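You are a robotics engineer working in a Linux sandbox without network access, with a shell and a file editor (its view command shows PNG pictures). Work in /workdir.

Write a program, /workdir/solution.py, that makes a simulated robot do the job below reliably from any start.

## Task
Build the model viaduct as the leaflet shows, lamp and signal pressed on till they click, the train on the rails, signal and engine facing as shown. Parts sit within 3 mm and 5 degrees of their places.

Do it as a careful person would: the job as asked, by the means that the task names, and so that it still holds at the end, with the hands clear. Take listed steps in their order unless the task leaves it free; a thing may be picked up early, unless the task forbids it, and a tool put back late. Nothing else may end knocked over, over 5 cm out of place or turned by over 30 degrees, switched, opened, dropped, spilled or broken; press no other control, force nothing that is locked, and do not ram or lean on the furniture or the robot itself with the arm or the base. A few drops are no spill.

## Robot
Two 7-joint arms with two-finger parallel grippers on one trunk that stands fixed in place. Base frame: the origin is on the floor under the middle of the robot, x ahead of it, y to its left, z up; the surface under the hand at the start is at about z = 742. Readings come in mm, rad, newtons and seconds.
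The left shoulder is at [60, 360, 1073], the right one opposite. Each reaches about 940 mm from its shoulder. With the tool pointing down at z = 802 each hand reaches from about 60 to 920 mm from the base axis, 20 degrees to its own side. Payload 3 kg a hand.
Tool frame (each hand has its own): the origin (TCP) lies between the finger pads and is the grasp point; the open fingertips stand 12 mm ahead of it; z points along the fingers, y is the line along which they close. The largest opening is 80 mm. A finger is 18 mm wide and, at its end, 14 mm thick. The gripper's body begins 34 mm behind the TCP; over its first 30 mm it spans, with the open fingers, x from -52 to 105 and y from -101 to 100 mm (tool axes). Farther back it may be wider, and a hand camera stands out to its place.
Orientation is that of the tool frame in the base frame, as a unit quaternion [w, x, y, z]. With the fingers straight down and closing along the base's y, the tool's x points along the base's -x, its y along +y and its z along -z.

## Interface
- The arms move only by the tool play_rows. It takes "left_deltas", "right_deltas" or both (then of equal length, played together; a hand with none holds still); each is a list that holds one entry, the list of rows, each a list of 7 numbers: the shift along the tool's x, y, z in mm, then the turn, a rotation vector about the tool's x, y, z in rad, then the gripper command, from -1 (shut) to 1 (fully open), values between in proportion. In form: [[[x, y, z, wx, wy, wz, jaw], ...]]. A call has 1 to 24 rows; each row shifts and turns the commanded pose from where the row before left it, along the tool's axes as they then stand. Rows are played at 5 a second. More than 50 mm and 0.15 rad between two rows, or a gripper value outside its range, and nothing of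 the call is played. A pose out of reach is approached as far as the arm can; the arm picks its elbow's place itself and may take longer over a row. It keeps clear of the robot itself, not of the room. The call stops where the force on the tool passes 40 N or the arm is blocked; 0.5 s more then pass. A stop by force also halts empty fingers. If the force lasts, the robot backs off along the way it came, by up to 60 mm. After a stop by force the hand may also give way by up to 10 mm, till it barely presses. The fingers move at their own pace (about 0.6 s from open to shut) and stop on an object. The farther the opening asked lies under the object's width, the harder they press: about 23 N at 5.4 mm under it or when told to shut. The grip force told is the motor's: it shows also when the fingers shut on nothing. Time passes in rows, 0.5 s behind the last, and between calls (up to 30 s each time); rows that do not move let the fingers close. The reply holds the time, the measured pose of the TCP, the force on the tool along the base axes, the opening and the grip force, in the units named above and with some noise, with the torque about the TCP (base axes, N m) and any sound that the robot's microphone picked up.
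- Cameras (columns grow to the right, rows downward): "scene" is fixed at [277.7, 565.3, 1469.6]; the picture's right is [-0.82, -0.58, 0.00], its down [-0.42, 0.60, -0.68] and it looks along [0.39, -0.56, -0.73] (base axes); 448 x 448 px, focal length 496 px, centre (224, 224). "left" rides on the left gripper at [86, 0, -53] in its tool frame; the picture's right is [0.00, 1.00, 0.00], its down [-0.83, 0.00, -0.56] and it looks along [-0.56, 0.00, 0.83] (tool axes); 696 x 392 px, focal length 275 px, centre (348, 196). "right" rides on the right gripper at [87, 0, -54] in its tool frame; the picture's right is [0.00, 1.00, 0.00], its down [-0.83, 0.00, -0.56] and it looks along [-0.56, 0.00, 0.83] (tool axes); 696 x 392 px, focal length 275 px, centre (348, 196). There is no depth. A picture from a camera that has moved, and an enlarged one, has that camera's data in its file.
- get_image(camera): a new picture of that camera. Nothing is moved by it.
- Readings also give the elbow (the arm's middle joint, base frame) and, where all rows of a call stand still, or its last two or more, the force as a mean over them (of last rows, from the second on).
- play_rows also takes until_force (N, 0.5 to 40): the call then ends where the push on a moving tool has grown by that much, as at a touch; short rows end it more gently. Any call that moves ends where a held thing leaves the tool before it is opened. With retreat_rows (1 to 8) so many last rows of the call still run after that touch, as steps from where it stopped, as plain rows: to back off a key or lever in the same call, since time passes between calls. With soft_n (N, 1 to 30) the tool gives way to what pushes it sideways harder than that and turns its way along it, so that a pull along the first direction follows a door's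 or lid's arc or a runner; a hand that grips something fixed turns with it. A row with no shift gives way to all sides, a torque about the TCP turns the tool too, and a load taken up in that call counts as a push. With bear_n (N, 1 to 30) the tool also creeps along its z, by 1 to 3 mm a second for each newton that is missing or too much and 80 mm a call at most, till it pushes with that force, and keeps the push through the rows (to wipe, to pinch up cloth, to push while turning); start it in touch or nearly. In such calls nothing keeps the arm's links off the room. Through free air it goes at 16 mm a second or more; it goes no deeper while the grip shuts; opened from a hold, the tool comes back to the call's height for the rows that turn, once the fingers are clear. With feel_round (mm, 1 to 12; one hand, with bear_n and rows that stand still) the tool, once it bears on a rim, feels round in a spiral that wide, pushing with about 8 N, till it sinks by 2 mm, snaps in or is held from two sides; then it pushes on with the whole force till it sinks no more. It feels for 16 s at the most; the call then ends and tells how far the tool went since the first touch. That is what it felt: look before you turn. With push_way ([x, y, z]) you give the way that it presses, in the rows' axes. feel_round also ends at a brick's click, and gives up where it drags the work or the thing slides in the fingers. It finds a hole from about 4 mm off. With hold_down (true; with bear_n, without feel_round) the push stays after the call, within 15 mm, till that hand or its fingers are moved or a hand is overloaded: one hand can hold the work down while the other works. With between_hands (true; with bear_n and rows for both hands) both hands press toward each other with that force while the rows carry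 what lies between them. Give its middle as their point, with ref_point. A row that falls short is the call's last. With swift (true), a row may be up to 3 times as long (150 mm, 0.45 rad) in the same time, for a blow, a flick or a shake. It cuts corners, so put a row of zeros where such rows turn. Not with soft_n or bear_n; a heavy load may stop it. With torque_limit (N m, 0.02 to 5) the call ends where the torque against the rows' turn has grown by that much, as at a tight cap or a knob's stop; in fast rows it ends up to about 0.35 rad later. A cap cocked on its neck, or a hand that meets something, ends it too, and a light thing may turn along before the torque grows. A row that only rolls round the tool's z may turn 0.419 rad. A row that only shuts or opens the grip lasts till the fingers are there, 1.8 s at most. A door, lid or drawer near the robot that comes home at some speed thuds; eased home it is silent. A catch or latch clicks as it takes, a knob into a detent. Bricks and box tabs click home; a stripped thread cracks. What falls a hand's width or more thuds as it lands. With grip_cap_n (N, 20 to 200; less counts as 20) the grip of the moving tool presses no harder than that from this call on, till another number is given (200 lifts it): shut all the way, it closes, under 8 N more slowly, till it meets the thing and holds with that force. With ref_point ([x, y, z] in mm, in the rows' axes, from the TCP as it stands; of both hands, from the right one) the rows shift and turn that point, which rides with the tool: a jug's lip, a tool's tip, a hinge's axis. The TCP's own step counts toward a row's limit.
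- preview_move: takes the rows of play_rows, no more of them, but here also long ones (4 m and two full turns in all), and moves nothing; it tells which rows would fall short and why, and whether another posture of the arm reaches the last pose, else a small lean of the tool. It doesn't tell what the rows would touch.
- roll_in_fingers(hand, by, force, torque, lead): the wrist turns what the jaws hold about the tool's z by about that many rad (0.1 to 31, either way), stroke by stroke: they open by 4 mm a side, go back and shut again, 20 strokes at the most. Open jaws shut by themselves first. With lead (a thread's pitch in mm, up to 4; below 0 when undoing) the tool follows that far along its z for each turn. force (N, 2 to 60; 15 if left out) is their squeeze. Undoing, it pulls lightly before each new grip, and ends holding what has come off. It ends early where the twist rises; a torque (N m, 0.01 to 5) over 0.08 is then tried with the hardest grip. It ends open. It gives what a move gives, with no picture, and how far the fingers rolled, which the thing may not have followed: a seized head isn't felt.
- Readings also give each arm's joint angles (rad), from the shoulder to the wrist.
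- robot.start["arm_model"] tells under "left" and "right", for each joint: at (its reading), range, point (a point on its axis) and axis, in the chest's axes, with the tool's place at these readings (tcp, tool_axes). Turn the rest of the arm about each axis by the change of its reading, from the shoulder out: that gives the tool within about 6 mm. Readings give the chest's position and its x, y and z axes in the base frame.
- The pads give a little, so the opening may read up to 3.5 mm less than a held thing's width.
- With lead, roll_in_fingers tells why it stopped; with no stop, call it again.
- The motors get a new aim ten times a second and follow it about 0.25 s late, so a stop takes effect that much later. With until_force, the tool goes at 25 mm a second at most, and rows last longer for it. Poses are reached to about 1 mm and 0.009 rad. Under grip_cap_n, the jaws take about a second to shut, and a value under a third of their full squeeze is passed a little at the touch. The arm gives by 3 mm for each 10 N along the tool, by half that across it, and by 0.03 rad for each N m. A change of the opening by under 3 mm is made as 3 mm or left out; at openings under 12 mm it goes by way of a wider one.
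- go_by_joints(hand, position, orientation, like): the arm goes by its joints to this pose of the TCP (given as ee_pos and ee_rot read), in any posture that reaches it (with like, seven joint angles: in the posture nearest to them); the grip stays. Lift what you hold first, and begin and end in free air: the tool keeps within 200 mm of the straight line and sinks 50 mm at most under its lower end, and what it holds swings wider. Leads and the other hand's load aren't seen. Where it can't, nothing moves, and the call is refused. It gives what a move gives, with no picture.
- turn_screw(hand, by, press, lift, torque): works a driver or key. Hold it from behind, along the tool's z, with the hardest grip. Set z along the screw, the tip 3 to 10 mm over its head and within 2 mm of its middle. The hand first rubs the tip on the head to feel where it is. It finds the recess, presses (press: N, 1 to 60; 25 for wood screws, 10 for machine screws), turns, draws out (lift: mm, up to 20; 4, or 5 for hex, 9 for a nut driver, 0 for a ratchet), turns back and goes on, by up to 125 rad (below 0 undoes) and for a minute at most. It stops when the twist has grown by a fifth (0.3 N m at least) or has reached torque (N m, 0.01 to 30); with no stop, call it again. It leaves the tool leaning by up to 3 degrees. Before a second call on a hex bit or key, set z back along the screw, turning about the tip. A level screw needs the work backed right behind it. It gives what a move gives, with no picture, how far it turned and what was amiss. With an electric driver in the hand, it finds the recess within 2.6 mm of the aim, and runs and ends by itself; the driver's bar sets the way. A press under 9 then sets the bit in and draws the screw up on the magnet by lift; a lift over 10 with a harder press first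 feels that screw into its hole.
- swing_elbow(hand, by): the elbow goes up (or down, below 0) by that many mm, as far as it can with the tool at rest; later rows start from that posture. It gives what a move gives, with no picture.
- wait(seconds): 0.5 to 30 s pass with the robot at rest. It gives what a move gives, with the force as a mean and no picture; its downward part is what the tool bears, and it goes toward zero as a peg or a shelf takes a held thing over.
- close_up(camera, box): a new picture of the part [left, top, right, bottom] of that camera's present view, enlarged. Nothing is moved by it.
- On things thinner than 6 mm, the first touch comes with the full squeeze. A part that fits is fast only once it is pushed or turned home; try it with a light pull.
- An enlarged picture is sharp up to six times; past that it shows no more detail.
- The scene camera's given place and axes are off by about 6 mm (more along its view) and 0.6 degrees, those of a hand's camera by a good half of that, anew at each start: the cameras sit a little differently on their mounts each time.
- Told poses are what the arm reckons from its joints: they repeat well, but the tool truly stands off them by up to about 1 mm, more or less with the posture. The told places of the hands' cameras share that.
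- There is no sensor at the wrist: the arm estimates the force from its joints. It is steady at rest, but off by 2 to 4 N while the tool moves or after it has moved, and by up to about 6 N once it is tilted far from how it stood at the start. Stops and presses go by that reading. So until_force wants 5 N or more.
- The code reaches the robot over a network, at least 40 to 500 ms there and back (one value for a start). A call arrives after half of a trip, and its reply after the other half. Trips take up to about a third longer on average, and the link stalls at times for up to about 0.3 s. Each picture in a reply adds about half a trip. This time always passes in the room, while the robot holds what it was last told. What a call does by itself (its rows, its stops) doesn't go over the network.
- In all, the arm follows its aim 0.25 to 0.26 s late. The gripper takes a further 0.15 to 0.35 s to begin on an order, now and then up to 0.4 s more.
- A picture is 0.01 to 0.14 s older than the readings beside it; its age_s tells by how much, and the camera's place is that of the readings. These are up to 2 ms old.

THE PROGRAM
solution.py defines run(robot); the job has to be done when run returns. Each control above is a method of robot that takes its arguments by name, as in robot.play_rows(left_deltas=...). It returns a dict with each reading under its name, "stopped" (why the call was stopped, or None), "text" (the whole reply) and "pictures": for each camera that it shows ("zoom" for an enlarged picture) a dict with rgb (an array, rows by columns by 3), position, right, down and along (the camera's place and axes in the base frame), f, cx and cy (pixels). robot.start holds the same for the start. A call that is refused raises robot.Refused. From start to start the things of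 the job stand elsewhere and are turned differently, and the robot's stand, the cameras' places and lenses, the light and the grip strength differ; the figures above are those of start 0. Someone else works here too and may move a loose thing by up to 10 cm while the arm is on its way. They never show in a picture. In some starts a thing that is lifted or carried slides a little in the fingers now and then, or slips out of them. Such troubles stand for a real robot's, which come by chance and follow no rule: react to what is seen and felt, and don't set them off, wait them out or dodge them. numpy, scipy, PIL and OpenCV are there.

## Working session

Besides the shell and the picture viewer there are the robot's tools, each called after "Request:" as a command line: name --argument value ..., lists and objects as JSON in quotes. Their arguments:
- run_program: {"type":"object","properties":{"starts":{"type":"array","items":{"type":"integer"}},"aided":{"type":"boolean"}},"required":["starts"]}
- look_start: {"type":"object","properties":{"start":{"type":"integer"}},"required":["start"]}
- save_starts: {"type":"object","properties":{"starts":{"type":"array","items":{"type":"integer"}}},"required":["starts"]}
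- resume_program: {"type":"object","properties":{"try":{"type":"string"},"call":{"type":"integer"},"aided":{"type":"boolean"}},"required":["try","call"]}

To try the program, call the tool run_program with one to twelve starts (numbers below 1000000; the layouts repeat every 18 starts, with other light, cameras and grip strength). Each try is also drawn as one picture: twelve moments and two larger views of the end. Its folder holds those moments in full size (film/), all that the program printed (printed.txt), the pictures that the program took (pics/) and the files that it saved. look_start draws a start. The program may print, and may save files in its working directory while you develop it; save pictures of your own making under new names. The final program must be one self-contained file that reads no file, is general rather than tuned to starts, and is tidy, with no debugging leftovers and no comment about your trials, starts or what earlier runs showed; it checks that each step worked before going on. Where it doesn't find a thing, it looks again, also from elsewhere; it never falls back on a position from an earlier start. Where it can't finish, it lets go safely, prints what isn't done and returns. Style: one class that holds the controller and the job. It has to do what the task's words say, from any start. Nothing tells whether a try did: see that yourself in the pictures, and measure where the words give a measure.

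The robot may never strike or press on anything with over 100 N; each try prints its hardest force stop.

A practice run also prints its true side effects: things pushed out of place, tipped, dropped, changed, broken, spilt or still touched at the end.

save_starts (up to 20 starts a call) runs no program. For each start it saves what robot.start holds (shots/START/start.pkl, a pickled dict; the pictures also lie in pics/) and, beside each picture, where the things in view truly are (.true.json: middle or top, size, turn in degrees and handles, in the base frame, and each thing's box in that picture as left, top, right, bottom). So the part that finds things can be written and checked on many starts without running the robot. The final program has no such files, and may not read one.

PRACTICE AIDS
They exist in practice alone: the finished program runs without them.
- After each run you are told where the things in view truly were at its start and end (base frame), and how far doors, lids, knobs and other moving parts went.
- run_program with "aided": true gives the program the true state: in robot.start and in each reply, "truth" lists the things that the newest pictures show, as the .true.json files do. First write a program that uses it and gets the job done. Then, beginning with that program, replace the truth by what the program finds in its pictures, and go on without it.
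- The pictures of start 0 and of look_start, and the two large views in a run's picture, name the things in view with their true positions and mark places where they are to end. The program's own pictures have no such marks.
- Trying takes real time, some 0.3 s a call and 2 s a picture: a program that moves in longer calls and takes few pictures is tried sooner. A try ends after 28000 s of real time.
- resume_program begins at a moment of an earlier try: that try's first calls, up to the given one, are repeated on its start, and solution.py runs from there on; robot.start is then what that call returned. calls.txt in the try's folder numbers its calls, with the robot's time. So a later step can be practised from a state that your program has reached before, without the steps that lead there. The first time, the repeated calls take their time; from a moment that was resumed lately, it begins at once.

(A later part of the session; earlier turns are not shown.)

```bash
cd /workdir; cat src/20_kit.py src/30_fit.py
```

```text
# ---------------------------------------------------------------- the kit
# Each part's origin is the middle of its underside; x runs along the viaduct and z up.

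def base_solids():
    solids = [block(270, 120, (0, 6), 'black'), box((-18, 18), (-60, 60), (6, 7.3), 'water')]
    for side in (-1, 1):
        xs = sorted((18 * side, 135 * side))
        pockets = [(35 * side, 0, 24.8, 40.8), (107 * side, 0, 28.8, 40.8)] + [(-70, -44, 30.8, 20.8)] * (side < 0)
        solids.append(box(xs, (-60, 60), (6, 9.2), 'earth', 'cream'))
        solids += plate(xs, (-60, 60), (9.2, 15), pockets, 'earth', 'grass')
    return solids


def pier_solids():
    return [block(24, 40, (0, 4.8), 'stone', chamfer=(1.2, 0)), block(19.8, 35.8, (4.8, 50), 'brick'),
            block(28, 44, (50, 54), 'stone', 'cream'), *plate((-14, 14), (-22, 22), (54, 59), [(0, 0, 20.8, 36.8)], 'stone')]


def abutment_solids():
    return [block(28, 40, (0, 4.6), 'stone', chamfer=(1.2, 0)), block(23.8, 35.8, (4.6, 50), 'brick'),
            box((-16, 14), (-22, 22), (50, 54), 'stone', 'cream'),
            *plate((-16, 14), (-22, 22), (54, 59), [(-6.9, 0, 11, 36.8)], 'stone'),
            block(13, 35.9, (59, 90), 'brick', at=(5.45, 0)), block(13, 35.9, (90, 94), 'stone', at=(5.45, 0), chamfer=(0, 1.2))]


def hut_solids():
    roof = [(x, y, z) for x in (-15.4, 15.4) for y, z in ((-10.8, 21.3), (10.8, 21.3), (0, 30.2))]
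    return [block(30, 20, (0, 5), 'earth', chamfer=(1, 0)), block(29.6, 19.9, (5, 21.3), 'wall'),
            block(5.4, 20.1, (5, 18), 'door'), solid(roof, 'wall', 'slate')]


def arch_solids():
    solids = [*plate((-34.55, 34.55), (-18, 18), (34.1, 40), [(0, 0, 17.6, 17.6)], 'red')]
    vault = [(25 * np.cos(a), 5 + 25 * np.sin(a)) for a in np.radians(np.linspace(0, 180, 9))]
    for (x0, z0), (x1, z1) in zip(vault, vault[1:]):
        solids.append(solid([(x, y, z) for y in (-17.9, 17.9) for x, low in ((x0, z0), (x1, z1)) for z in (low, 34.1)], 'brick'))
    for side in (-1, 1):
        solids.append(block(9.5, 36, (0, 4.9), 'stone', at=(29.75 * side, 0), chamfer=(1.2, 0)))
        solids.append(block(9.5, 35.8, (4.9, 34.1), 'brick', at=(29.75 * side, 0)))
    return solids


def deck_solids():
    pockets = [(0, 0, 200.8, 25), (0, 21.5, 170.8, 8.6), (0, -21.5, 170.8, 8.6)]
    return [*(block(16, 16, (0, 5), 'stone', at=(x, 0), chamfer=(1.2, 0)) for x in (-70, 0, 70)),
            block(242, 58.2, (5, 11), 'stone', 'cream'), *plate((-121, 121), (-29.1, 29.1), (11, 15), pockets, 'stone'),
            *(lathe([(2.5, 15), (2.5, 20.3), (1.4, 22)], 'brass', (x, 21.5), 12) for x in (-103, 103))]


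def track_solids():
    return [block(200, 24.2, (0, 9), 'ballast', chamfer=(1.2, 0)),
            *(block(200, 2.1, (9, 11.5), 'black', 'steel', at=(0, y)) for y in (-8.1, 8.1))]


def parapet_solids():
    return [block(170, 7.9, (0, 16.4), 'brick', chamfer=(1, 0)), block(170, 8.2, (16.4, 18.4), 'stone')]


def post_foot(paint):
    return [solid(lathe([(7.5, 0), (7.5, 8)], paint).points @ turn(Z, 22.5), paint), lathe([(7.5, 8), (7.5, 13), (2.9, 16)], paint)]


def lamp_solids():
    return [*post_foot('dark green'), lathe([(2.45, 16), (2, 38)], 'dark green'),
            lathe([(2.6, 38), (4.7, 45)], 'glass'), lathe([(5.2, 45), (0.8, 49)], 'dark green')]


def signal_solids():
    return [*post_foot('white'), lathe([(2.45, 16), (2, 51.5)], 'white'), lathe([(2.6, 51.5), (0.3, 55.5)], 'black'),
            box((-15, 2), (-3, -2), (43.4, 48), 'red')]


def wheels(xs):
    return [solid([(x + 6 * np.cos(a), y + side, 6 + 6 * np.sin(a)) for a in np.radians(range(0, 360, 30)) for side in (-1.2, 1.2)], 'black')
            for x in xs for y in (-7.5, 7.5)]


def wagon_solids():
    return [block(43, 23.6, (9, 12), 'black'), block(43.4, 23.6, (12, 25), 'yellow', 'load'), *wheels((-11, 11)),
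            *(block(1, 21.5, (7, 11.9), 'red', at=(x, 0)) for x in (-21.6, 21.6))]


def engine_solids():
    roof = [(x, side * y, z) for x in (-26, -9) for side in (-1, 1) for y, z in ((12.5, 36), (6.5, 39))]
    return [block(52, 24.2, (11, 14), 'black'), box((-25, -10), (-12.3, 12.3), (14, 36), 'green'), solid(roof, 'black'),
            box((-10, 14.2), (-12, 12), (14, 24.6), 'green'), lathe([(7.45, -10), (7.45, 18.2)], 'green', (0, 23.2), 12, True),
            lathe([(7.45, 18.2), (7.45, 24.5)], 'black', (0, 23.2), 12, True),
            lathe([(3.8, 29), (3.8, 33.2), (1.9, 35.2)], 'brass', (4.1, 0)), lathe([(2.2, 29), (2.9, 39)], 'black', (21.4, 0)),
            *(block(1, 22, (8.8, 13.9), 'red', at=(x, 0)) for x in (-26.5, 26.5)), *wheels((-13, 13))]


def resting_poses(form, symmetry):
    """The ways a shape can lie on a flat top, each as a pose with the shape's centre over the origin."""
    hulls = [ConvexHull(s.points) for s in form.solids]
    mass_centre = np.average([h.points.mean(0) for h in hulls], axis=0, weights=[h.volume for h in hulls])
    facets = ConvexHull(form.corners).equations
    heights = -(facets[:, :3] @ mass_centre + facets[:, 3])
    downs = []
    for down in (-Z, X, -X, Y, -Y, Z):
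        for _ in range(20):
            down = facets[np.argmax(facets[:, :3] @ down / heights), :3]
        sole = form.corners[form.corners @ down > (form.corners @ down).max() - 0.3]
        steady = np.ptp(sole, axis=0).max() > 0.25 * np.ptp(form.corners @ down)
        if steady and all(down @ twin[:3, :3] @ other < 0.95 for other in downs for twin in symmetry):
            downs.append(down)
    poses = []
    for down in downs:
        rotation = Rotation.align_vectors([-Z], [down])[0].as_matrix()
        middle = rotation @ form.centre
        poses.append(pose((-middle[0], -middle[1], -(form.corners @ rotation[2]).min()), rotation))
    return poses


def make_kind(name, solids, fold=1, spacing=4.0):
    """A kind of part: its shape, the turns about z that leave it looking the same, and its ways to lie."""
    kind = shape(solids, spacing)
    kind.name = name
    kind.symmetry = [pose(rotation=turn(Z, 360 * i / fold)) for i in range(fold)]
    kind.rests = resting_poses(kind, kind.symmetry)
    return kind


def make_kit():
    kinds = [make_kind('base', base_solids(), spacing=5),
             make_kind('abutment', abutment_solids()), make_kind('pier', pier_solids(), 2),
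             make_kind('hut', hut_solids(), 2, 3), make_kind('arch', arch_solids(), 2),
             make_kind('deck', deck_solids()), make_kind('track', track_solids(), 2),
             make_kind('parapet', parapet_solids(), 2), make_kind('lamp', lamp_solids(), 8, 2.5),
             make_kind('signal', signal_solids(), spacing=2.5), make_kind('wagon', wagon_solids(), 2, 3),
             make_kind('engine', engine_solids(), spacing=3)]
    return {kind.name: kind for kind in kinds}


# The leaflet's steps in their order: the part, its place on the base, and its turn about z there.
STEPS = [('abutment', (-107, 0, 9.2), 180), ('abutment', (107, 0, 9.2), 0), ('pier', (-35, 0, 9.2), 0), ('pier', (35, 0, 9.2), 0),
         ('hut', (-70, -44, 9.2), 0), ('arch', (-70, 0, 63.2), 0), ('arch', (70, 0, 63.2), 0), ('arch', (0, 0, 63.2), 0),
         ('deck', (0, 0, 98.2), 0), ('track', (0, 0, 109.2), 0), ('parapet', (0, 21.5, 109.2), 0), ('parapet', (0, -21.5, 109.2), 0),
         ('lamp', (-103, 21.5, 113.2), 0), ('signal', (103, 21.5, 113.2), 0), ('wagon', (-36, 0, 118.2), 0), ('engine', (36, 0, 118.2), 0)]
POSTS = ('lamp', 'signal')


# ---------------------------------------------------------------- the hand, in the tool frame

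def finger_solids(gap, grown=0.0):
    """Pad, slanting shank and root of both fingers."""
    sections = [(9, [(12, 0, 14.5), (-8, 0, 15.5)]), (10, [(-6, 8, 14.5), (-23, 17, 26.5)]),
                (10.5, [(-23, 10.5, 26.5), (-36, 10.5, 26.5)])]
    return [solid([(a * (half + grown), side * (gap / 2 + y), z + grown * (z > 0)) for a in (-1, 1)
                   for z, inner, outer in levels for y in (inner - grown, outer + grown)], 'black')
            for side in (-1, 1) for half, levels in sections]


def hand_body_solids():
    """Palm, the box on its back, the camera on its stalk, and the wrist."""
    camera = [(75, -66), (92, -48), (113, -62), (97, -84), (30, -98), (30, -85)]
    return [solid([(a * x, b * y, z) for x, y, z in ((20, 101, -34), (32, 104, -102)) for a in (-1, 1) for b in (-1, 1)], 'white'),
            box((-52, -20), (-17, 17), (-84, -44), 'black'),
            solid([(x, y, z) for x, z in camera for y in (-16, 16)], 'black'),
            lathe([(52, -270), (50, -100)], 'white'), box((0, 80), (-80, 80), (-160, -110), 'white')]


@cache
def fingers(gap, grown=0.0):
    return body(finger_solids(gap, grown))


HAND_BODY = body(hand_body_solids())
# ---------------------------------------------------------------- fitting a shape to pictures

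def project(view, points):
    """Pixel (array) coordinates of the points, and their depth."""
    local = (points - view.camera[:3, 3]) @ view.camera[:3, :3]
    depth = np.maximum(local[..., 2], 1e-3)
    return local[..., :2] / depth[..., None] * view.f + view.centre, depth


def in_picture(view, pixels, margin=0):
    size = np.array(view.image.shape[1::-1]) - 1
    return ((pixels > margin) & (pixels < size - margin)).all(-1)


def lookup(image, pixels):
    grid = pixels.reshape(len(pixels), -1, 2).astype(np.float32)
    values = cv2.remap(image, grid, None, cv2.INTER_LINEAR, borderMode=cv2.BORDER_REPLICATE)
    return values.reshape(pixels.shape[:-1] + image.shape[2:])


def unblocked(view, points, bodies):
    """Which points the view sees past the given (shape, pose) pairs and past the hand's own parts."""
    eye = view.camera[:3, 3]
    free = np.ones(len(points), bool)
    rays = unit(points - eye)
    for form, frame in [*bodies, *view.blockers]:
        middle = apply(frame, form.centre) - eye
        near = free & (np.linalg.norm(np.cross(rays, middle), axis=1) < form.radius)
        if near.any():
            back = inverse(frame)
            free[near] = ~hidden(form.planes, apply(back, points[near]), apply(back, eye))
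    return free


def trace_edges(view, form, frame, others, reach, width):
    """Looks across each visible edge piece, 'reach' mm to both sides, for colour steps 'width' mm wide.

    Gives per piece its step strength at evenly spaced offsets, and how a move of the shape shifts it.
    """
    edges = form.edges
    points = apply(frame, edges.points)
    half = edges.half @ frame[:3, :3].T
    ray = unit(points - view.camera[:3, 3])
    facing = np.einsum('nkj,nj->nk', edges.normals, ray @ frame[:3, :3]) < 0
    weight = np.where(facing.all(1), edges.crisp, facing.any(1))
    across = np.cross(half, ray)
    weight = weight * np.minimum(np.linalg.norm(across, axis=1), 2.0)
    pixels, depth = project(view, points)
    keep = np.flatnonzero((weight > 0.1) & in_picture(view, pixels, 4) & (depth > 20))
    keep = keep[unblocked(view, points[keep], [*((member, frame @ place) for member, place in form.members), *others])]
    if len(keep) == 0:
        return None
    points, half, across, pixels = points[keep], half[keep], unit(across[keep]), pixels[keep]
    pixel_size = np.median(depth[keep]) / view.f
    step = max(0.7 * pixel_size, width / 3)
    wide = max(2, round(width / step))
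    count = max(4, round(reach / step))
    offsets = np.arange(-count - wide, count + wide + 1) * step
    along = (project(view, points + half)[0] - pixels)[:, None, None]
    sideways = (project(view, points + across)[0] - pixels)[:, None, None]
    grid = pixels[:, None, None] + offsets[:, None, None] * sideways + np.linspace(-1, 1, 7)[:, None] * along
    profile = lookup(view.image, grid).mean(2)
    kernel = np.sin(np.linspace(-np.pi, np.pi, 2 * wide + 3))[1:-1]
    change = ndimage.correlate1d(profile, kernel / kernel.clip(0).sum(), axis=1)[:, wide:-wide]
    brighter = change.mean(2, keepdims=True)
    strength = np.sqrt(brighter[..., 0] ** 2 + 3 * ((change - brighter) ** 2).sum(2))
    lever = points - apply(frame, form.centre)
    return SimpleNamespace(strength=strength, offsets=offsets[wide:-wide], step=step, weight=weight[keep],
                           jacobian=np.hstack([across, np.cross(lever, across)]), index=keep, pixels=pixels)


def trace_all(views, form, frame, others, reach, width):
    traces = [trace_edges(view, form, frame, others, reach, width) for view in views]
    return [trace for trace in traces if trace is not None]


def nearest_steps(trace, expected, spread):
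    """Per edge piece the offset of the best colour step near the expected one, and how far to trust it."""
    s = trace.strength
    peak = (s[:, 1:-1] >= s[:, :-2]) & (s[:, 1:-1] > s[:, 2:])
    bend = np.minimum(s[:, :-2] - 2 * s[:, 1:-1] + s[:, 2:], -1e-6)
    where = trace.offsets[1:-1] + trace.step * (0.5 * (s[:, :-2] - s[:, 2:]) / bend).clip(-0.5, 0.5)
    clear = s[:, 1:-1] ** 2 / (s[:, 1:-1] ** 2 + 0.07 ** 2)
    nearness = 1 / (1 + ((where - expected[:, None]) / spread) ** 2) ** 2
    best = (peak * clear * nearness * s[:, 1:-1] ** 0.3).argmax(1)
    rows = np.arange(len(s))
    return where[rows, best], (peak * clear * nearness)[rows, best]


def slide_to_edges(views, form, frame, others, moves, reach):
    """Tries all combinations of the moves (twists at their largest) and keeps the one that suits the edges best."""
    traces = trace_all(views, form, frame, others, 1.6 * reach, max(0.6, reach / 5))
    if not traces:
        return frame
    twists = np.array(list(product(np.linspace(-1, 1, 15), repeat=len(moves)))) @ moves
    score = 0
    for trace in traces:
        clear = trace.strength / (trace.strength + 0.12)
        clear -= clear.mean(1, keepdims=True)
        column = np.rint((twists @ trace.jacobian.T - trace.offsets[0]) / trace.step).astype(int)
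        score = score + clear[np.arange(len(clear)), column.clip(0, clear.shape[1] - 1)] @ trace.weight
    return twisted(frame, twists[np.argmax(score)], apply(frame, form.centre))


def snap_to_edges(views, form, frame, others, stiffness, prior=None, spreads=(1.0, 0.5, 0.25)):
    """Least squares fit of the pose to the edges; 'stiffness' (6 x 6) ties it to the prior pose.

    Gives the pose, the share of the edges that were found, and the information matrix of the fit.
    """
    prior = frame if prior is None else prior
    support, information = 0.0, np.zeros((6, 6))
    for spread in spreads:
        traces = trace_all(views, form, frame, others, 3 * spread, 0.6 * spread)
        if not traces:
            break
        centre = apply(frame, form.centre)
        drift = np.r_[centre - apply(prior, form.centre), rotation_between(prior, frame)]
        twist = np.zeros(6)
        for _ in range(5):
            information, pull, found = np.zeros((6, 6)), np.zeros(6), 0.0
            for trace in traces:
                noise = max(spread, 1.2 * trace.step)
                where, trust = nearest_steps(trace, trace.jacobian @ twist, noise)
                weighted = trace.jacobian.T * (trust * trace.weight) / (4 * noise ** 2)
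                information += weighted @ trace.jacobian
                pull += weighted @ where
                found += np.minimum(1, 2.5 * trust) @ trace.weight
            twist = np.linalg.solve(information + stiffness, pull - stiffness @ drift)
        frame = twisted(frame, twist, centre)
        support = found / sum(trace.weight.sum() for trace in traces)
    return frame, support, information


def stiffness_of(shifts, degrees, axes=np.eye(3)):
    """Inverse covariance of a pose known to within the given shifts and turns along the given axes."""
    both = np.kron(np.eye(2), axes)
    return both @ np.diag(np.r_[shifts, np.radians(degrees)] ** -2.0) @ both.T




def fit_in_hand(view, kind, frame, others, reach):
    """Fits a part that may have slid or swung between the pads; gives its pose and how sure that is."""
    axes = view.tool[:3, :3]
    swing = min(reach / kind.radius, 0.3) * axes[:, 1]
    lever = apply(frame, kind.centre) - view.tool[:3, 3]
    moves = np.array([np.r_[reach * axes[:, 0], 0, 0, 0], np.r_[reach * axes[:, 2], 0, 0, 0], np.r_[np.cross(swing, lever), swing]])
    start = slide_to_edges([view], kind, frame, others, moves, reach)
    spin = 20 if kind.name in POSTS else 1
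    frame, support, _ = snap_to_edges([view], kind, start, others, stiffness_of((3, 1, 3), (1, 4, spin), axes))
    return frame, support * colour_match([view], kind, frame, others)[0]
```

```bash
cd /workdir; cat src/35_find.py
```

```text
# ---------------------------------------------------------------- finding things in pictures

# Brightness, red over green and green over blue (logarithms, against the grey mat), then the leeway of each.
PAINTS = {
    'baize': (-0.1, -0.4, 0.14, 0.45, 0.15, 0.1),
    'ballast': (0.05, 0.08, 0.09, 0.55, 0.12, 0.11), 'black': (-0.6, 0.08, 0.04, 0.5, 0.12, 0.12),
    'brass': (0.05, 0.17, 0.8, 0.45, 0.12, 0.3), 'brick': (-0.35, 0.6, 0.27, 0.45, 0.24, 0.15),
    'cream': (0.45, 0.06, 0.19, 0.45, 0.07, 0.08), 'dark green': (-0.45, -0.24, 0.16, 0.38, 0.13, 0.11),
    'door': (-0.55, -0.12, -0.04, 0.4, 0.16, 0.1), 'earth': (-0.3, 0.2, 0.27, 0.45, 0.12, 0.2),
    'glass': (0.45, 0.02, 0.35, 0.45, 0.1, 0.16), 'grass': (-0.04, -0.12, 0.75, 0.4, 0.1, 0.22),
    'green': (-0.35, -0.5, 0.5, 0.45, 0.18, 0.18), 'load': (-0.3, 0.2, 0.6, 0.9, 0.12, 0.7),
    'mat': (-0.03, 0.0, 0.0, 0.35, 0.06, 0.05), 'paper': (0.55, 0.02, 0.04, 0.5, 0.08, 0.09),
    'red': (-0.25, 0.72, 0.25, 0.4, 0.25, 0.22),
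    'slate': (-0.2, -0.03, -0.06, 0.35, 0.07, 0.045), 'steel': (0.5, 0.0, 0.03, 0.45, 0.08, 0.08),
    'stone': (0.35, 0.13, 0.33, 0.45, 0.09, 0.15), 'wall': (0.1, 0.09, 0.14, 0.5, 0.1, 0.12),
    'water': (-0.05, -0.4, -0.07, 0.45, 0.15, 0.1), 'white': (0.62, -0.01, 0.02, 0.33, 0.08, 0.07),
    'wood': (0.45, 0.15, 0.28, 0.35, 0.07, 0.1), 'yellow': (-0.05, 0.27, 1.05, 0.5, 0.12, 0.3),
}
MAT_COLOUR = np.array([4.73, 0.10, 0.04], np.float32)
CELL = 2.0
MAT_SIZE = np.array([330, 760])
VERBOSE = False #D
# The marks that tell which way round a nearly symmetric part lies: their paint, and points on them.
MARKS = {'base': ('cream', [(-70 + x, -44 + y, 9.2) for x in (-8, 0, 8) for y in (-4, 4)]),
         'deck': ('brass', [(x, 21.5, z) for x in (-103, 103) for z in (18, 20, 21.5)])}


def tones(image):
    return np.stack([image.mean(-1), image[..., 0] - image[..., 1], image[..., 1] - image[..., 2]], -1)


def likeness(colours, paint, shade=0.0):
    """How well colours suit a paint, 0 to 1; 'shade' is how much darker than from above the face should be."""
    spec = np.array(PAINTS[paint], np.float32)
    miss = colours - spec[:3]
    miss[..., 0] += shade
    return 1 / (1 + ((miss / spec[3:]) ** 2).sum(-1) ** 2 / 4)


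def told_camera(picture):
    axes = np.column_stack([picture['right'], picture['down'], picture['along']])
    return pose(picture['position'], Rotation.from_matrix(axes).as_matrix())


def make_view(picture, camera, tool, gap):
    """A hand's picture made ready for use: logarithmic, balanced on the grey mat, the fingers masked."""
    image = np.log(picture['rgb'].astype(np.float32) + 25)
    colours = tones(cv2.GaussianBlur(image, (0, 0), 1.0)) - MAT_COLOUR
    sparse = colours[::4, ::4].reshape(-1, 3)
    grey = sparse[(np.abs(sparse) < (0.4, 0.08, 0.07)).all(1)]
    if len(grey) > 0.1 * len(sparse):
        colours -= np.median(grey, axis=0)
    view = SimpleNamespace(image=image, colours=colours, camera=camera, tool=tool, f=picture['f'],
                           centre=np.array([picture['cx'], picture['cy']]) - 0.5,
                           blockers=[(fingers(round(gap), 1.0), tool)], mask=np.ones(image.shape[:2], np.float32))
    return masked(view, view.blockers)


def masked(view, bodies):
    """The view without the pixels that the (shape, pose) pairs cover."""
    mask = view.mask.copy()
    for form, frame in bodies:
        for s in form.solids:
            outline = cv2.convexHull(project(view, apply(frame, s.points))[0].clip(-2e4, 2e4).astype(np.int32))
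            cv2.fillConvexPoly(mask, outline, 0)
    return SimpleNamespace(**{**vars(view), 'mask': mask})


def plan_layer(views, area, z):
    """The pictures laid on the level plane at height z over area (x0, y0, x1, y1), in cells, rows along x.

    Gives the mean colour, the mean direction of edges (as cosine and sine of twice their normal's angle)
    and the number of pictures that show each cell.
    """
    rows, columns = int((area[2] - area[0]) / CELL), int((area[3] - area[1]) / CELL)
    colours, edges = np.zeros((rows, columns, 3), np.float32), np.zeros((rows, columns, 2), np.float32)
    count = np.zeros((rows, columns, 1), np.float32)
    fine = CELL / 2
    for view in views:
        origin = np.array([area[0] - fine / 2, area[1] - fine / 2, z]) - view.camera[:3, 3]
        lens = np.array([[view.f, 0, view.centre[0]], [0, view.f, view.centre[1]], [0, 0, 1]])
        warp = lens @ view.camera[:3, :3].T @ np.column_stack([fine * Y, fine * X, origin])
        flat, seen = (cv2.warpPerspective(image, warp, (2 * columns, 2 * rows), flags=cv2.INTER_LINEAR | cv2.WARP_INVERSE_MAP)
                      for image in (view.colours, view.mask))
        seen = cv2.erode((seen > 0.99).astype(np.uint8), np.ones((5, 5), np.uint8))
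        left, top, width, height = cv2.boundingRect(seen[::2, ::2].copy())
        if width == 0:
            continue
        cells, crop = np.s_[top:top + height, left:left + width], np.s_[2 * top:2 * (top + height), 2 * left:2 * (left + width)]
        flat = cv2.GaussianBlur(flat[crop], (0, 0), 0.7)
        dx, dy = (cv2.Sobel(flat, cv2.CV_32F, a, b, scale=0.25) for a, b in ((0, 1), (1, 0)))
        xx, xy, yy = (np.einsum('ijk,ijk->ij', a, b) for a, b in ((dx, dx), (dx, dy), (dy, dy)))
        direction = np.dstack([xx - yy, 2 * xy]) / (xx + yy + 0.14 ** 2)[..., None]
        weight = seen[crop][::2, ::2, None]
        colours[cells] += weight * flat[::2, ::2]
        edges[cells] += weight * cv2.GaussianBlur(direction, (0, 0), 1.1)[::2, ::2]
        count[cells] += weight
    return colours / np.maximum(count, 1), edges / np.maximum(count, 1), count[..., 0]


def look_from_above(kind, rest):
    """A few surface points with their paint, and edge points with their direction, that show from above."""
    back = inverse(rest)
    eye = apply(back, 5000 * Z)
    up = back[:3, 2]
    faces, edges = kind.faces, kind.edges
    spots = np.flatnonzero((faces.normals @ up > 0.5) & (faces.points @ up + rest[2, 3] < 100))
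    for slant in (X, -X, Y, -Y):
        spots = spots[~hidden(kind.planes, faces.points[spots], apply(back, 5000 * Z + 1200 * slant))]
    tops = (edges.normals @ up > 0.2).sum(1)
    flat = np.abs(unit(edges.half) @ up) < 0.9
    lines = np.flatnonzero(flat & ((tops == 1) | (tops == 2) & (edges.crisp == 1)) & (edges.points @ up + rest[2, 3] < 100))
    lines = lines[~hidden(kind.planes, edges.points[lines], eye)]
    random = np.random.default_rng(0)
    spots = random.permutation(spots)[:40]
    length = np.linalg.norm(edges.half[lines], axis=1)
    lines = random.choice(lines, min(len(lines), 70), replace=False, p=length / length.sum())
    along = edges.half[lines] @ rest[:3, :3].T
    return (apply(rest, faces.points[spots]), faces.paints[spots],
            apply(rest, edges.points[lines]), np.arctan2(along[:, 1], along[:, 0]) + np.pi / 2)


def likely_poses(layer, area, kind, rest, level, taken, count):
    """The best matches, seen from above, of a kind lying in one way on a top at height 'level'."""
    spots, paints, lines, normals = look_from_above(kind, rest)
    reach = np.linalg.norm(np.vstack([spots, lines])[:, :2], axis=1).max()
    pad = int(reach / CELL) + 2
    maps = {}

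    def padded(z, paint):
        key = (4 * round((level + z) / 4), paint)
        if key not in maps:
            colours, edges, seen = layer(key[0])
            image = edges if paint is None else np.where(seen > 0, likeness(colours, paint), 0.5)[..., None]
            maps[key] = np.pad(image.transpose(2, 0, 1), ((0, 0), (pad, pad), (pad, pad))).astype(np.float32)
        return maps[key]

    rows, columns = layer(4 * round(level / 4))[2].shape
    best, best_yaw = np.zeros((rows, columns), np.float32), np.zeros((rows, columns))
    for yaw in np.linspace(0, 360, 4 * int(np.clip(0.55 * reach, 9, 90)), endpoint=False):
        rotation = turn(Z, yaw)[:2, :2] / CELL
        colour, edge = np.zeros_like(best), np.zeros_like(best)
        for (i, j), z, paint in zip(np.rint(spots[:, :2] @ rotation.T).astype(int) + pad, spots[:, 2], paints):
            colour += padded(z, paint)[0, i:i + rows, j:j + columns]
        for (i, j), z, angle in zip(np.rint(lines[:, :2] @ rotation.T).astype(int) + pad, lines[:, 2], 2 * (normals + np.radians(yaw))):
            cosine, sine = padded(z, None)[:, i:i + rows, j:j + columns]
            edge += cv2.addWeighted(cosine, np.cos(angle), sine, np.sin(angle), 0)
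        score = edge * colour ** 2
        best_yaw[score > best] = yaw
        np.maximum(best, score, out=best)
    peaks = np.argwhere((best == ndimage.maximum_filter(best, 9)) & (best > 0))
    peaks = peaks[np.argsort(-best[tuple(peaks.T)])][:20 * count]
    frames = (pose((area[0] + CELL * i, area[1] + CELL * j, level), turn(Z, best_yaw[i, j])) @ rest for i, j in peaks)
    return list(islice((frame for frame in frames if not overlaps(kind, frame, taken)), count))


def overlaps(kind, frame, bodies, depth=2.5):
    """Whether the shape reaches into any of the (shape, pose) pairs."""
    points = apply(frame, kind.faces.points[::max(1, len(kind.faces.points) // 150)])
    middle = apply(frame, kind.centre)
    for form, place in bodies:
        if np.linalg.norm(apply(place, form.centre) - middle) < form.radius + kind.radius:
            local = apply(inverse(place), points)
            if (clearance(form.planes, local).min(1) < 0).mean() > 0.1 or clearance(form.planes, local).min() < -depth:
                return True
    return False


def colour_match(views, form, frame, others):
    """How well the visible surface has its paints, 0 to 1, and how much of it the pictures show."""
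    pick = slice(None, None, max(1, len(form.faces.points) // 900))
    points, paints = apply(frame, form.faces.points[pick]), form.faces.paints[pick]
    normals = form.faces.normals[pick] @ frame[:3, :3].T
    suits, showing = {}, 0.0
    for view in views:
        pixels = project(view, points)[0]
        seen = (unit(view.camera[:3, 3] - points) * normals).sum(1) > 0.25
        seen[seen] = ~hidden(form.planes, form.faces.points[pick][seen], apply(inverse(frame), view.camera[:3, 3]))
        possible = seen.sum()
        seen &= in_picture(view, pixels, 2)
        seen[seen] = unblocked(view, points[seen], others)
        showing = max(showing, seen.sum() / max(possible, 1))
        for paint in set(paints[seen]):
            chosen = seen & (paints == paint)
            shade = 0.3 * (1 - normals[chosen, 2].clip(0))
            suits.setdefault(paint, []).extend(likeness(lookup(view.colours, pixels[chosen]), paint, shade))
    if not suits:
        return 0.0, 0.0
    means = [np.log(np.mean(values) + 0.03) for values in suits.values()]
    return np.exp(np.average(means, weights=[len(values) ** 0.5 for values in suits.values()])), showing


def level_moves(form, reach):
    return np.array([[reach, 0, 0, 0, 0, 0], [0, reach, 0, 0, 0, 0], [0, 0, 0, 0, 0, min(reach / form.radius, 0.2)]])


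def settle(views, kind, frame, others, reach=4.0, loose=1.0):
    """Fits a thing that rests on a top to the pictures; gives its pose and how sure that is, 0 to 1.

    'loose' scales how far its height and lean may give.
    """
    start = slide_to_edges(views, kind, frame, others, level_moves(kind, reach), reach)
    lean = loose * (1.5 if kind.radius < 70 else 0.6)
    stiffness = stiffness_of((4, 4, 0.7 * loose), (lean, lean, 5))
    frame, support, _ = snap_to_edges(views, kind, start, others, stiffness, spreads=(1.5, 0.8, 0.4))
    colour, showing = colour_match(views, kind, frame, others)
    return frame, support * colour * min(1.0, 0.4 + showing)


def settle_lengthwise(views, kind, frame, others, loose=1.0):
    """As settle, but a long part, whose ends tell little, is tried at several places along its length."""
    frame, sureness = settle(views, kind, frame, others, loose=loose)
    shifts = (-24, -16, -8, 8, 16, 24) if kind.radius > 70 and sureness > 0.15 else ()
    tries = [settle(views, kind, frame @ pose(shift * X), others, loose=loose) for shift in shifts]
    return max([(frame, sureness), *tries], key=lambda item: item[1])


def best_views(views, point, count=3):
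    """The pictures that show a point largest and nearest to their middle."""
    def worth(view):
        pixel, depth = project(view, point)
        edge = min(*pixel, *(np.array(view.image.shape[1::-1]) - pixel))
        return min(edge * depth / view.f, 40) * view.f / depth
    return sorted((view for view in views if worth(view) > 0), key=worth, reverse=True)[:count]


def right_way_round(views, kind, frame):
    """Of a nearly symmetric part's two headings, the one in which its marks show."""
    if kind.name not in MARKS:
        return frame
    paint, marks = MARKS[kind.name]

    def marked(heading):
        total = 0.0
        for view in views:
            pixels = project(view, apply(heading, marks))[0]
            total += likeness(lookup(view.colours, pixels), paint) @ in_picture(view, pixels)
        return total
    return max((frame, frame @ pose(rotation=turn(Z, 180))), key=marked)


def find_mat(layer, area):
    """The grey mat's near, right, far and left edge."""
    colours, _, seen = layer(TABLE_Z)
    grey = np.where(seen > 0, likeness(colours, 'mat') - likeness(colours, 'wood') - likeness(colours, 'baize') - 0.1, 0)
    cover = cv2.matchTemplate(grey.astype(np.float32), np.ones((MAT_SIZE / CELL).astype(int), np.float32), cv2.TM_CCORR)
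    corner = area[:2] + CELL * (np.array(np.unravel_index(cover.argmax(), cover.shape)) - 0.5)
    return np.r_[corner, corner + MAT_SIZE]


def find_leaflets(layer, area, mat):
    """Points all over the leaflets, which stand behind the mat and lean back, wherever there is or may be paper."""
    colours, _, seen = layer(TABLE_Z)
    rows = slice(int((mat[2] + 12 - area[0]) / CELL), int((mat[2] + 30 - area[0]) / CELL))
    paper = ((likeness(colours[rows], 'paper') > 0.5) | (seen[rows] == 0)).mean(0) > 0.4
    paper = ndimage.binary_opening(ndimage.binary_closing(np.pad(paper, 100, 'edge'), iterations=20), iterations=20)
    ys = area[1] + CELL * (np.flatnonzero(ndimage.binary_dilation(paper, iterations=5)) - 100)
    ys = ys[ys < mat[3] - 60][::4]
    return np.array([(mat[2] + 4 + 0.57 * height, y, TABLE_Z + height) for y in ys for height in range(0, 275, 10)]).reshape(-1, 3)


def find_strangers(views, known, mat):
    """Points over whatever stands on the neighbour's green mat, to the right of the grey one."""
    area = (mat[0] + 8, mat[1] - 200, mat[2] - 8, mat[1] - 30)
    colours, _, seen = plan_layer([masked(view, known) for view in views], area, TABLE_Z)
    strange = ndimage.binary_opening((likeness(colours, 'baize') < 0.15) & (seen > 0), iterations=4)
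    spots = area[:2] + 3 * CELL * np.argwhere(ndimage.binary_dilation(strange)[::3, ::3])
    return np.array([(x, y, TABLE_Z + height) for x, y in spots for height in (10, 25, 38)]).reshape(-1, 3)


def search(views, layer, area, kind, rests, known, level=TABLE_Z, count=4):
    """Fair matches of a kind within the area and clear of the known things, as (sureness, kind, pose)."""
    guesses = []
    for rest in rests:
        for frame in likely_poses(layer, area, kind, rest, level, known, 6 * count):
            near = best_views(views, apply(frame, kind.centre))
            for guess in (frame, twisted(frame, np.r_[0, 0, 0, 0, 0, np.pi], apply(frame, kind.centre))):
                if guess is frame or all(angle_between(guess, frame @ twin) > 20 for twin in kind.symmetry):
                    colour, showing = colour_match(near, kind, guess, known)
                    guesses.append((colour * min(1.0, 0.4 + showing), guess, near))
    found = []
    for _, guess, near in sorted(guesses, key=lambda item: -item[0])[:2 * count]:
        frame, sureness = settle(near, kind, guess, known)
        if not overlaps(kind, frame, known):
            found.append((sureness, kind, right_way_round(best_views(views, frame[:3, 3], 8), kind, frame)))
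    return found


def sight_base(view, kind, frame, reaches):
    """The base's pose as one picture shows it and the weight (root of the information) of that; None if unclear."""
    if in_picture(view, project(view, apply(frame, kind.edges.points))[0], 10).mean() < 0.4:
        return None
    for reach in reaches:
        frame = slide_to_edges([view], kind, frame, [], np.hstack([view.camera[:3, :3].T * reach, np.zeros((3, 3))]), reach)
        frame = slide_to_edges([view], kind, frame, [], level_moves(kind, reach / 2), reach / 2)
    frame, support, information = snap_to_edges([view], kind, frame, [], stiffness_of((5, 5, 5), (1, 1, 1)), spreads=(2, 1, 0.5, 0.25))
    spread = np.linalg.inv(information + stiffness_of((5, 5, 5), (1, 1, 1))) + np.linalg.inv(stiffness_of((0.3, 0.3, 0.3), (0.06, 0.06, 0.06)))
    print('   sight',round(support,2),frame[:3,3],np.sqrt(np.diag(np.linalg.inv(information)))*[1,1,1,57,57,57]) if VERBOSE else 0 #D
    return (frame, np.linalg.cholesky(np.linalg.inv(spread)).T) if support > 0.5 else None


def calibrate(views, kind, frame, reaches):
    """How a camera truly sits on its mount, from pictures of the base: the correction, the base's pose, the misfit."""
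    sightings = [(view.camera, *sighting) for view in views if (sighting := sight_base(view, kind, frame, reaches))]
    if len(sightings) < 3:
        return pose(), frame, np.inf

    def unpacked(unknowns):
        return twisted(pose(), unknowns[:6], np.zeros(3)), pose((*unknowns[6:8], TABLE_Z), turn(Z, unknowns[8]))

    def misfit(unknowns):
        mount, base = unpacked(unknowns)
        misses = [unknowns[:6] / (5, 5, 5, 0.01, 0.01, 0.01)]
        for camera, seen, weight in sightings:
            seen = camera @ mount @ inverse(camera) @ seen
            misses.append(weight @ np.r_[apply(seen, kind.centre) - apply(base, kind.centre), rotation_between(base, seen)])
        return np.concatenate(misses)

    guess = np.r_[np.zeros(6), frame[:2, 3], np.degrees(np.arctan2(frame[1, 0], frame[0, 0]))]
    result = least_squares(misfit, guess, loss='soft_l1', x_scale='jac')
    print('   res',result.fun[6:].reshape(-1,6), 'sd',np.sqrt(np.diag(np.linalg.inv(result.jac.T@result.jac)))*[1,1,1,57,57,57,1,1,1]) if VERBOSE else 0 #D
    return *unpacked(result.x), np.sqrt(np.mean(result.fun ** 2))
```

```bash
cd /workdir; cat src/40_arm.py src/50_grasp.py
```

```text
# ---------------------------------------------------------------- the arm's reach

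def make_arm(model, chest):
    """The joints of one arm in the base frame, at the readings that the robot gives with them."""
    return SimpleNamespace(at=np.array(model['at']), limits=np.array(model['range']),
                           points=apply(chest, model['point']), axes=unit(np.array(model['axis']) @ chest[:3, :3].T),
                           tool=chest @ pose(model['tcp'], np.array(model['tool_axes']).T))


def forward(arm, angles):
    """Joint points, joint axes and the tool's position and axes for rows of joint angles."""
    rotation = np.tile(np.eye(3), (len(angles), 1, 1))
    shift = np.zeros((len(angles), 3))
    points, axes = [], []
    for point, axis, change in zip(arm.points, arm.axes, (angles - arm.at).T):
        points.append(rotation @ point + shift)
        axes.append(rotation @ axis)
        cross = np.cross(np.eye(3), axis)
        change = change[:, None, None]
        rotation = rotation @ (np.eye(3) + np.sin(change) * cross + (1 - np.cos(change)) * (cross @ cross))
        shift = points[-1] - rotation @ point
    return np.stack(points, 1), np.stack(axes, 1), rotation @ arm.tool[:3, 3] + shift, rotation @ arm.tool[:3, :3]


def solve_arm(arm, tools):
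    """Elbow-up joint angles for tool poses, and the room (rad) left to the joint limits: below zero out of reach."""
    tools = np.asarray(tools)
    low, high = arm.limits.T.copy()
    low[3] = STRETCHED_ELBOW
    angles = np.tile(ELBOW_UP, (len(tools), 1))
    wrist = tools[:, :3, 3] - 200 * tools[:, :3, 2] - arm.points[0]
    own = forward(arm, angles[:1])[2][0] - arm.points[0]
    angles[:, 0] += (np.arctan2(wrist[:, 1], wrist[:, 0]) - np.arctan2(own[1], own[0])) * np.sign(arm.axes[0, 2])
    for step in range(30):
        points, axes, position, rotation = forward(arm, angles)
        lean = np.cross(rotation[:, :, 2], tools[:, :3, 2])
        error = np.hstack([(tools[:, :3, 3] - position) / 300, lean])
        tilting = axes - rotation[:, None, :, 2] * (axes @ rotation[:, :, 2:])
        jacobian = np.concatenate([np.cross(axes, position[:, None] - points) / 300, tilting], 2)[:, :6]
        ease = -angles[:, :6] * [0, 0, 0.4, 0, 0.03, 0] * (step < 22)
        error -= np.einsum('nji,nj->ni', jacobian, ease)
        gram = jacobian.transpose(0, 2, 1) @ jacobian + 0.003 * np.eye(6)
        change = ease + (jacobian @ np.linalg.solve(gram, error[..., None]))[..., 0]
        angles[:, :6] = (angles[:, :6] + change.clip(-0.4, 0.4)).clip(low[:6], high[:6])
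    points, axes, position, rotation = forward(arm, angles)
    sine = (np.cross(rotation[:, :, 0], tools[:, :3, 0]) * axes[:, 6]).sum(1)
    middle = (low[6] + high[6]) / 2
    roll = angles[:, 6] + np.arctan2(sine, (rotation[:, :, 0] * tools[:, :3, 0]).sum(1))
    angles[:, 6] = (roll - middle + np.pi) % (2 * np.pi) - np.pi + middle
    miss = np.linalg.norm(tools[:, :3, 3] - position, axis=1) + 100 * np.linalg.norm(
        tools[:, :3, 2] - rotation[:, :, 2], axis=1)
    room = np.minimum(angles - low, high - angles).min(1)
    return angles, np.where(miss < 2, room, -1.0), points


# ---------------------------------------------------------------- grasps and ways

# Per kind, best first: the axis along which the jaws close, the middle of the gripped faces, the width there,
# how far the fingertips reach past that middle, and how far toward the camera a long part is taken off its middle.
GRIPS = {
    'abutment': [(X, (5.45, 0, 82), 13, 9, 0), (Y, (5.45, 0, 82), 35.9, 9, 0), (Y, (-1, 0, 54.5), 44, 8, 0),
                 (X, (-1, 0, 54.5), 30, 8, 0), (Y, (0, 0, 30), 35.8, 8, 0), (X, (0, 0, 30), 23.8, 8, 0)],
    'pier': [(Y, (0, 0, 54.5), 44, 9, 0), (X, (0, 0, 54.5), 28, 9, 0), (Y, (0, 0, 30), 35.8, 7, 0), (X, (0, 0, 30), 19.8, 9, 0)],
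    'hut': [(X, (0, 0, 17), 30, 8, 0), (Y, (0, 0, 17), 20.5, 8, 0)],
    'arch': [(Y, (0, 0, 34), 36, 10, 0), (X, (0, 0, 27), 69, 8, 0), (Y, (0, 0, 27), 36, 9, 24), (Y, (0, 0, 27), 36, 9, -24)],
    'deck': [(Y, (0, 0, 10), 58.2, 7, 18), (Y, (0, 0, 10), 58.2, 7, 0), (Y, (0, 0, 10), 58.2, 7, 34)],
    'track': [(Y, (0, 0, 7), 24.2, 2.2, 30), (Y, (0, 0, 7), 24.2, 2.2, 45), (Y, (0, 0, 7), 24.2, 2.2, 15)],
    'parapet': [(Y, (0, 0, 15.5), 8.2, 3, 18), (Y, (0, 0, 15.5), 8.2, 3, 34), (Y, (0, 0, 15.5), 8.2, 3, 0)],
    'wagon': [(Y, (0, 0, 19), 23.6, 6, 0), (X, (0, 0, 18), 43.6, 6, 0)],
    'engine': [(Y, (-3, 0, 20), 24.2, 7, 0), (X, (0, 0, 20), 53, 7, 0)],
}
POST_WIDTH = 4.6


def grasp_from(axis, approach, middle, width, depth, ahead, cost):
    """A grasp: the tool's pose in the part's frame, the width held, the opening to come and go with, and a cost."""
    rotation = np.column_stack([np.cross(axis, approach), axis, approach])
    cosine = max(abs(approach[2]), np.hypot(*approach[:2]))
    tips = middle + ahead * np.sign(rotation[0, 0]) * X + approach * (depth - 9 * np.sqrt(max(0, 1 - cosine ** 2))) / cosine
    return SimpleNamespace(frame=pose(tips - 12 * approach, rotation), width=width, opening=min(80, max(17, round(width + 9))),
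                           cost=cost, from_top=approach[2] < -0.85)


def grasps_of(kind, frame):
    """All grasps in which the hand touches a part, which now has the given pose, with the pads alone."""
    grasps = []
    if kind.name in POSTS:
        for axis, angle in product((turn(Z, a) @ Y for a in range(0, 360, 45)), (0, -15, 15, -30, 30)):
            grasps.append(grasp_from(axis, turn(axis, angle) @ -Z, (0, 0, 27), POST_WIDTH, 10.2, 0, 0))
        if frame[2, 2] < 0.7:
            level = unit(np.cross(Z, frame[2, :3]))
            for axis, angle, z in product((level, -level), [*range(-75, -44, 3), *range(45, 76, 3), 90, -90], (26, 30, 34)):
                grasps.append(grasp_from(axis, turn(axis, angle) @ -Z, (0, 0, z), POST_WIDTH, 3.6, 0, 0))
            for axis, angle in product((level, -level), (45, 60, 75, 90, -90, -75, -60, -45)):
                grasps.append(grasp_from(axis, turn(axis, angle) @ -Z, (0, 0, 6), 15, 4, 0, 0))
            along = np.cross(level, frame[2, :3])
            for side, angle in product((1, -1), (0, -15, 15, -30, 30)):
                middle, depth = (0, 0, kind.high[2] / 2), frame[2, 3] + frame[2, 2] * kind.high[2] / 2 - TABLE_Z - height_over_table(kind, frame) - 0.8
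                grasps.append(grasp_from(side * along, turn(along, angle) @ -frame[2, :3], middle, kind.high[2] + 0.8, depth, 0, 4))
    for rank, (axis, middle, width, depth, ahead) in enumerate(GRIPS.get(kind.name, ())):
        for side, angle in product((1, -1), range(0, 360, 15)):
            grasps.append(grasp_from(side * axis, turn(axis, angle) @ -Z, middle, width, depth, ahead, 0.4 * rank))
    return [grasp for grasp in grasps if gap_between(HAND_BODY, grasp.frame, kind.skin, 4) > 3
            and gap_between(fingers(grasp.width + 2), grasp.frame, kind.skin, 1) > 0.05]


def hand_gaps(tool, opening, cloud):
    """How near the fingers and the hand's body come to the cloud on their way straight down to a pose."""
    return (min(gap_between(fingers(opening), shifted(tool, rise * Z), cloud, 5) for rise in (0, 12, 28)),
            min(gap_between(HAND_BODY, shifted(tool, rise * Z), cloud, 15) for rise in (0, 30)))


def grasp_costs(arms, kind, frame, grasps, cloud):
    """The cost, per hand and grasp, of taking or leaving a part at a pose; infinite where that can't be done."""
    tools = frame @ np.array([grasp.frame for grasp in grasps])
    lean = np.degrees(np.arccos((-tools[:, 2, 2]).clip(-1, 1)))
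    headroom = height_over_table(HAND_BODY, tools) + min(0, height_over_table(kind, frame) * -1)
    fair = np.flatnonzero((lean < 68) & (np.abs(tools[:, 2, 1]) < 0.2) & (headroom > 3.5))
    costs = np.full((len(arms), len(grasps)), np.inf)
    if len(fair) == 0:
        return costs
    raised = tools[fair] + 50 * np.outer([0, 0, 1, 0], [0, 0, 0, 1])
    for row, arm in zip(costs, arms):
        _, room, joints = solve_arm(arm, np.concatenate([tools[fair], raised]))
        room = np.where(joints[:, 5, 0] > 270, room, -1).reshape(2, -1).min(0)
        row[fair] = np.where(room > 0.06, 3 * (1 - room / 0.35).clip(0) ** 2, np.inf)
    cloud = np.vstack([cloud[np.linalg.norm(cloud - frame[:3, 3], axis=1) < 330 + kind.radius], apply(frame, kind.skin)])
    for i in np.flatnonzero(np.isfinite(costs).any(0)):
        tips, hand = hand_gaps(tools[i], grasps[i].opening, cloud)
        low = height_over_table(fingers(grasps[i].opening), tools[i]) - min(0, height_over_table(kind, frame))
        hand = min(hand, headroom[i])
        crowded = 4 * (1 - tips / 5) ** 2 + 4 * (1 - hand / 15) ** 2 if tips > 0.3 and hand > 3 and low > 0.3 else np.inf
        costs[:, i] += crowded + (lean[i] / 25) ** 2
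    return costs


def stages_at(spot, kind, frame, cloud):
    """The poses in which a part, which now has the given pose, could be left at a spot."""
    if kind.name in POSTS:
        middle = apply(frame, kind.centre)
        rests = [kind.rests[0], shifted(frame, -np.r_[middle[:2], TABLE_Z + height_over_table(kind, frame)])][:1 + (frame[2, 2] < 0.7)]
    else:
        rests = [rest @ twin for rest in kind.rests for twin in kind.symmetry[:1 if rest[2, 2] > 0.9 else None]
                 if (kind.corners @ rest[2, :3]).max() + rest[2, 3] < 100]
    stages = [pose(spot, turn(Z, heading)) @ rest for rest in rests for heading in range(0, 360, 30)]
    return [stage for stage in stages if gap_between(kind, stage, cloud, 20) >= 20 and apply(stage, kind.corners)[:, 0].min() > 330]


def line(start, end, step=40.0, spin=0):
    """Poses, a row apart, from one pose to another, with so many more full rolls of the tool on the way."""
    rotation = rotation_between(start, end)
    roll = 2 * np.pi * spin
    angle = np.linalg.norm(rotation + roll * unit(start[:3, 2] + end[:3, 2])) + 2 * abs(spin) * np.linalg.norm(np.cross(rotation, start[:3, 2]))
    count = int(max(np.linalg.norm(end[:3, 3] - start[:3, 3]) / step, angle / 0.135)) + 1
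    shares = np.cumsum([0.4, *[1] * count, 0.4] if count > 1 else [1])
    return [pose(start[:3, 3] + share * (end[:3, 3] - start[:3, 3]),
                 Rotation.from_rotvec(share * rotation).as_matrix() @ start[:3, :3] @ turn(Z, share * 360 * spin))
            for share in shares / shares[-1]]


def followable(arm, poses):
    """Whether the arm can go through the poses without meeting a joint's limit."""
    angles, room, _ = solve_arm(arm, poses)
    return room.min() > 0.02 and np.abs(np.diff(angles[:, 6])).max(initial=0) < 1


def find_way(arm, start, end, carried, cloud):
    """Poses that lead up, across and down, as low as the (shape, pose in the tool) pairs keep clear of the cloud."""
    def raised(frame, z):
        return shifted(frame, max(0, z - frame[2, 3]) * Z)

    def clear(tool, margin):
        return all(height_over_table(form, tool @ place) > margin and gap_between(form, tool @ place, cloud, margin) >= margin
                   for form, place in carried)

    for margin, z in product((18, 6), range(int(min(start[2, 3], end[2, 3])), 1130, 20)):
        first, last = raised(start, z), raised(end, z)
        for spin in (0, 1, -1) if clear(first, margin) and clear(last, margin) else ():
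            across = line(first, last, 20, spin)
            if followable(arm, [start, first, *across, end]):
                if all(clear(tool, margin) for tool in across):
                    legs = [(start, first, 0), (first, last, spin), (last, end, 0)]
                    return [tool for a, b, rolls in legs if not np.allclose(a, b) for tool in line(a, b, 45, rolls)]
                break
    return None


def looking_at(point, heading, slant, distance, mount):
    """The tool pose whose camera looks at a point along a heading, 'slant' degrees off straight down."""
    axes = turn(Z, heading) @ turn(Y, -slant) @ np.column_stack([Y, X, -Z])
    return pose(point - distance * axes[:, 2], axes) @ inverse(mount)
```

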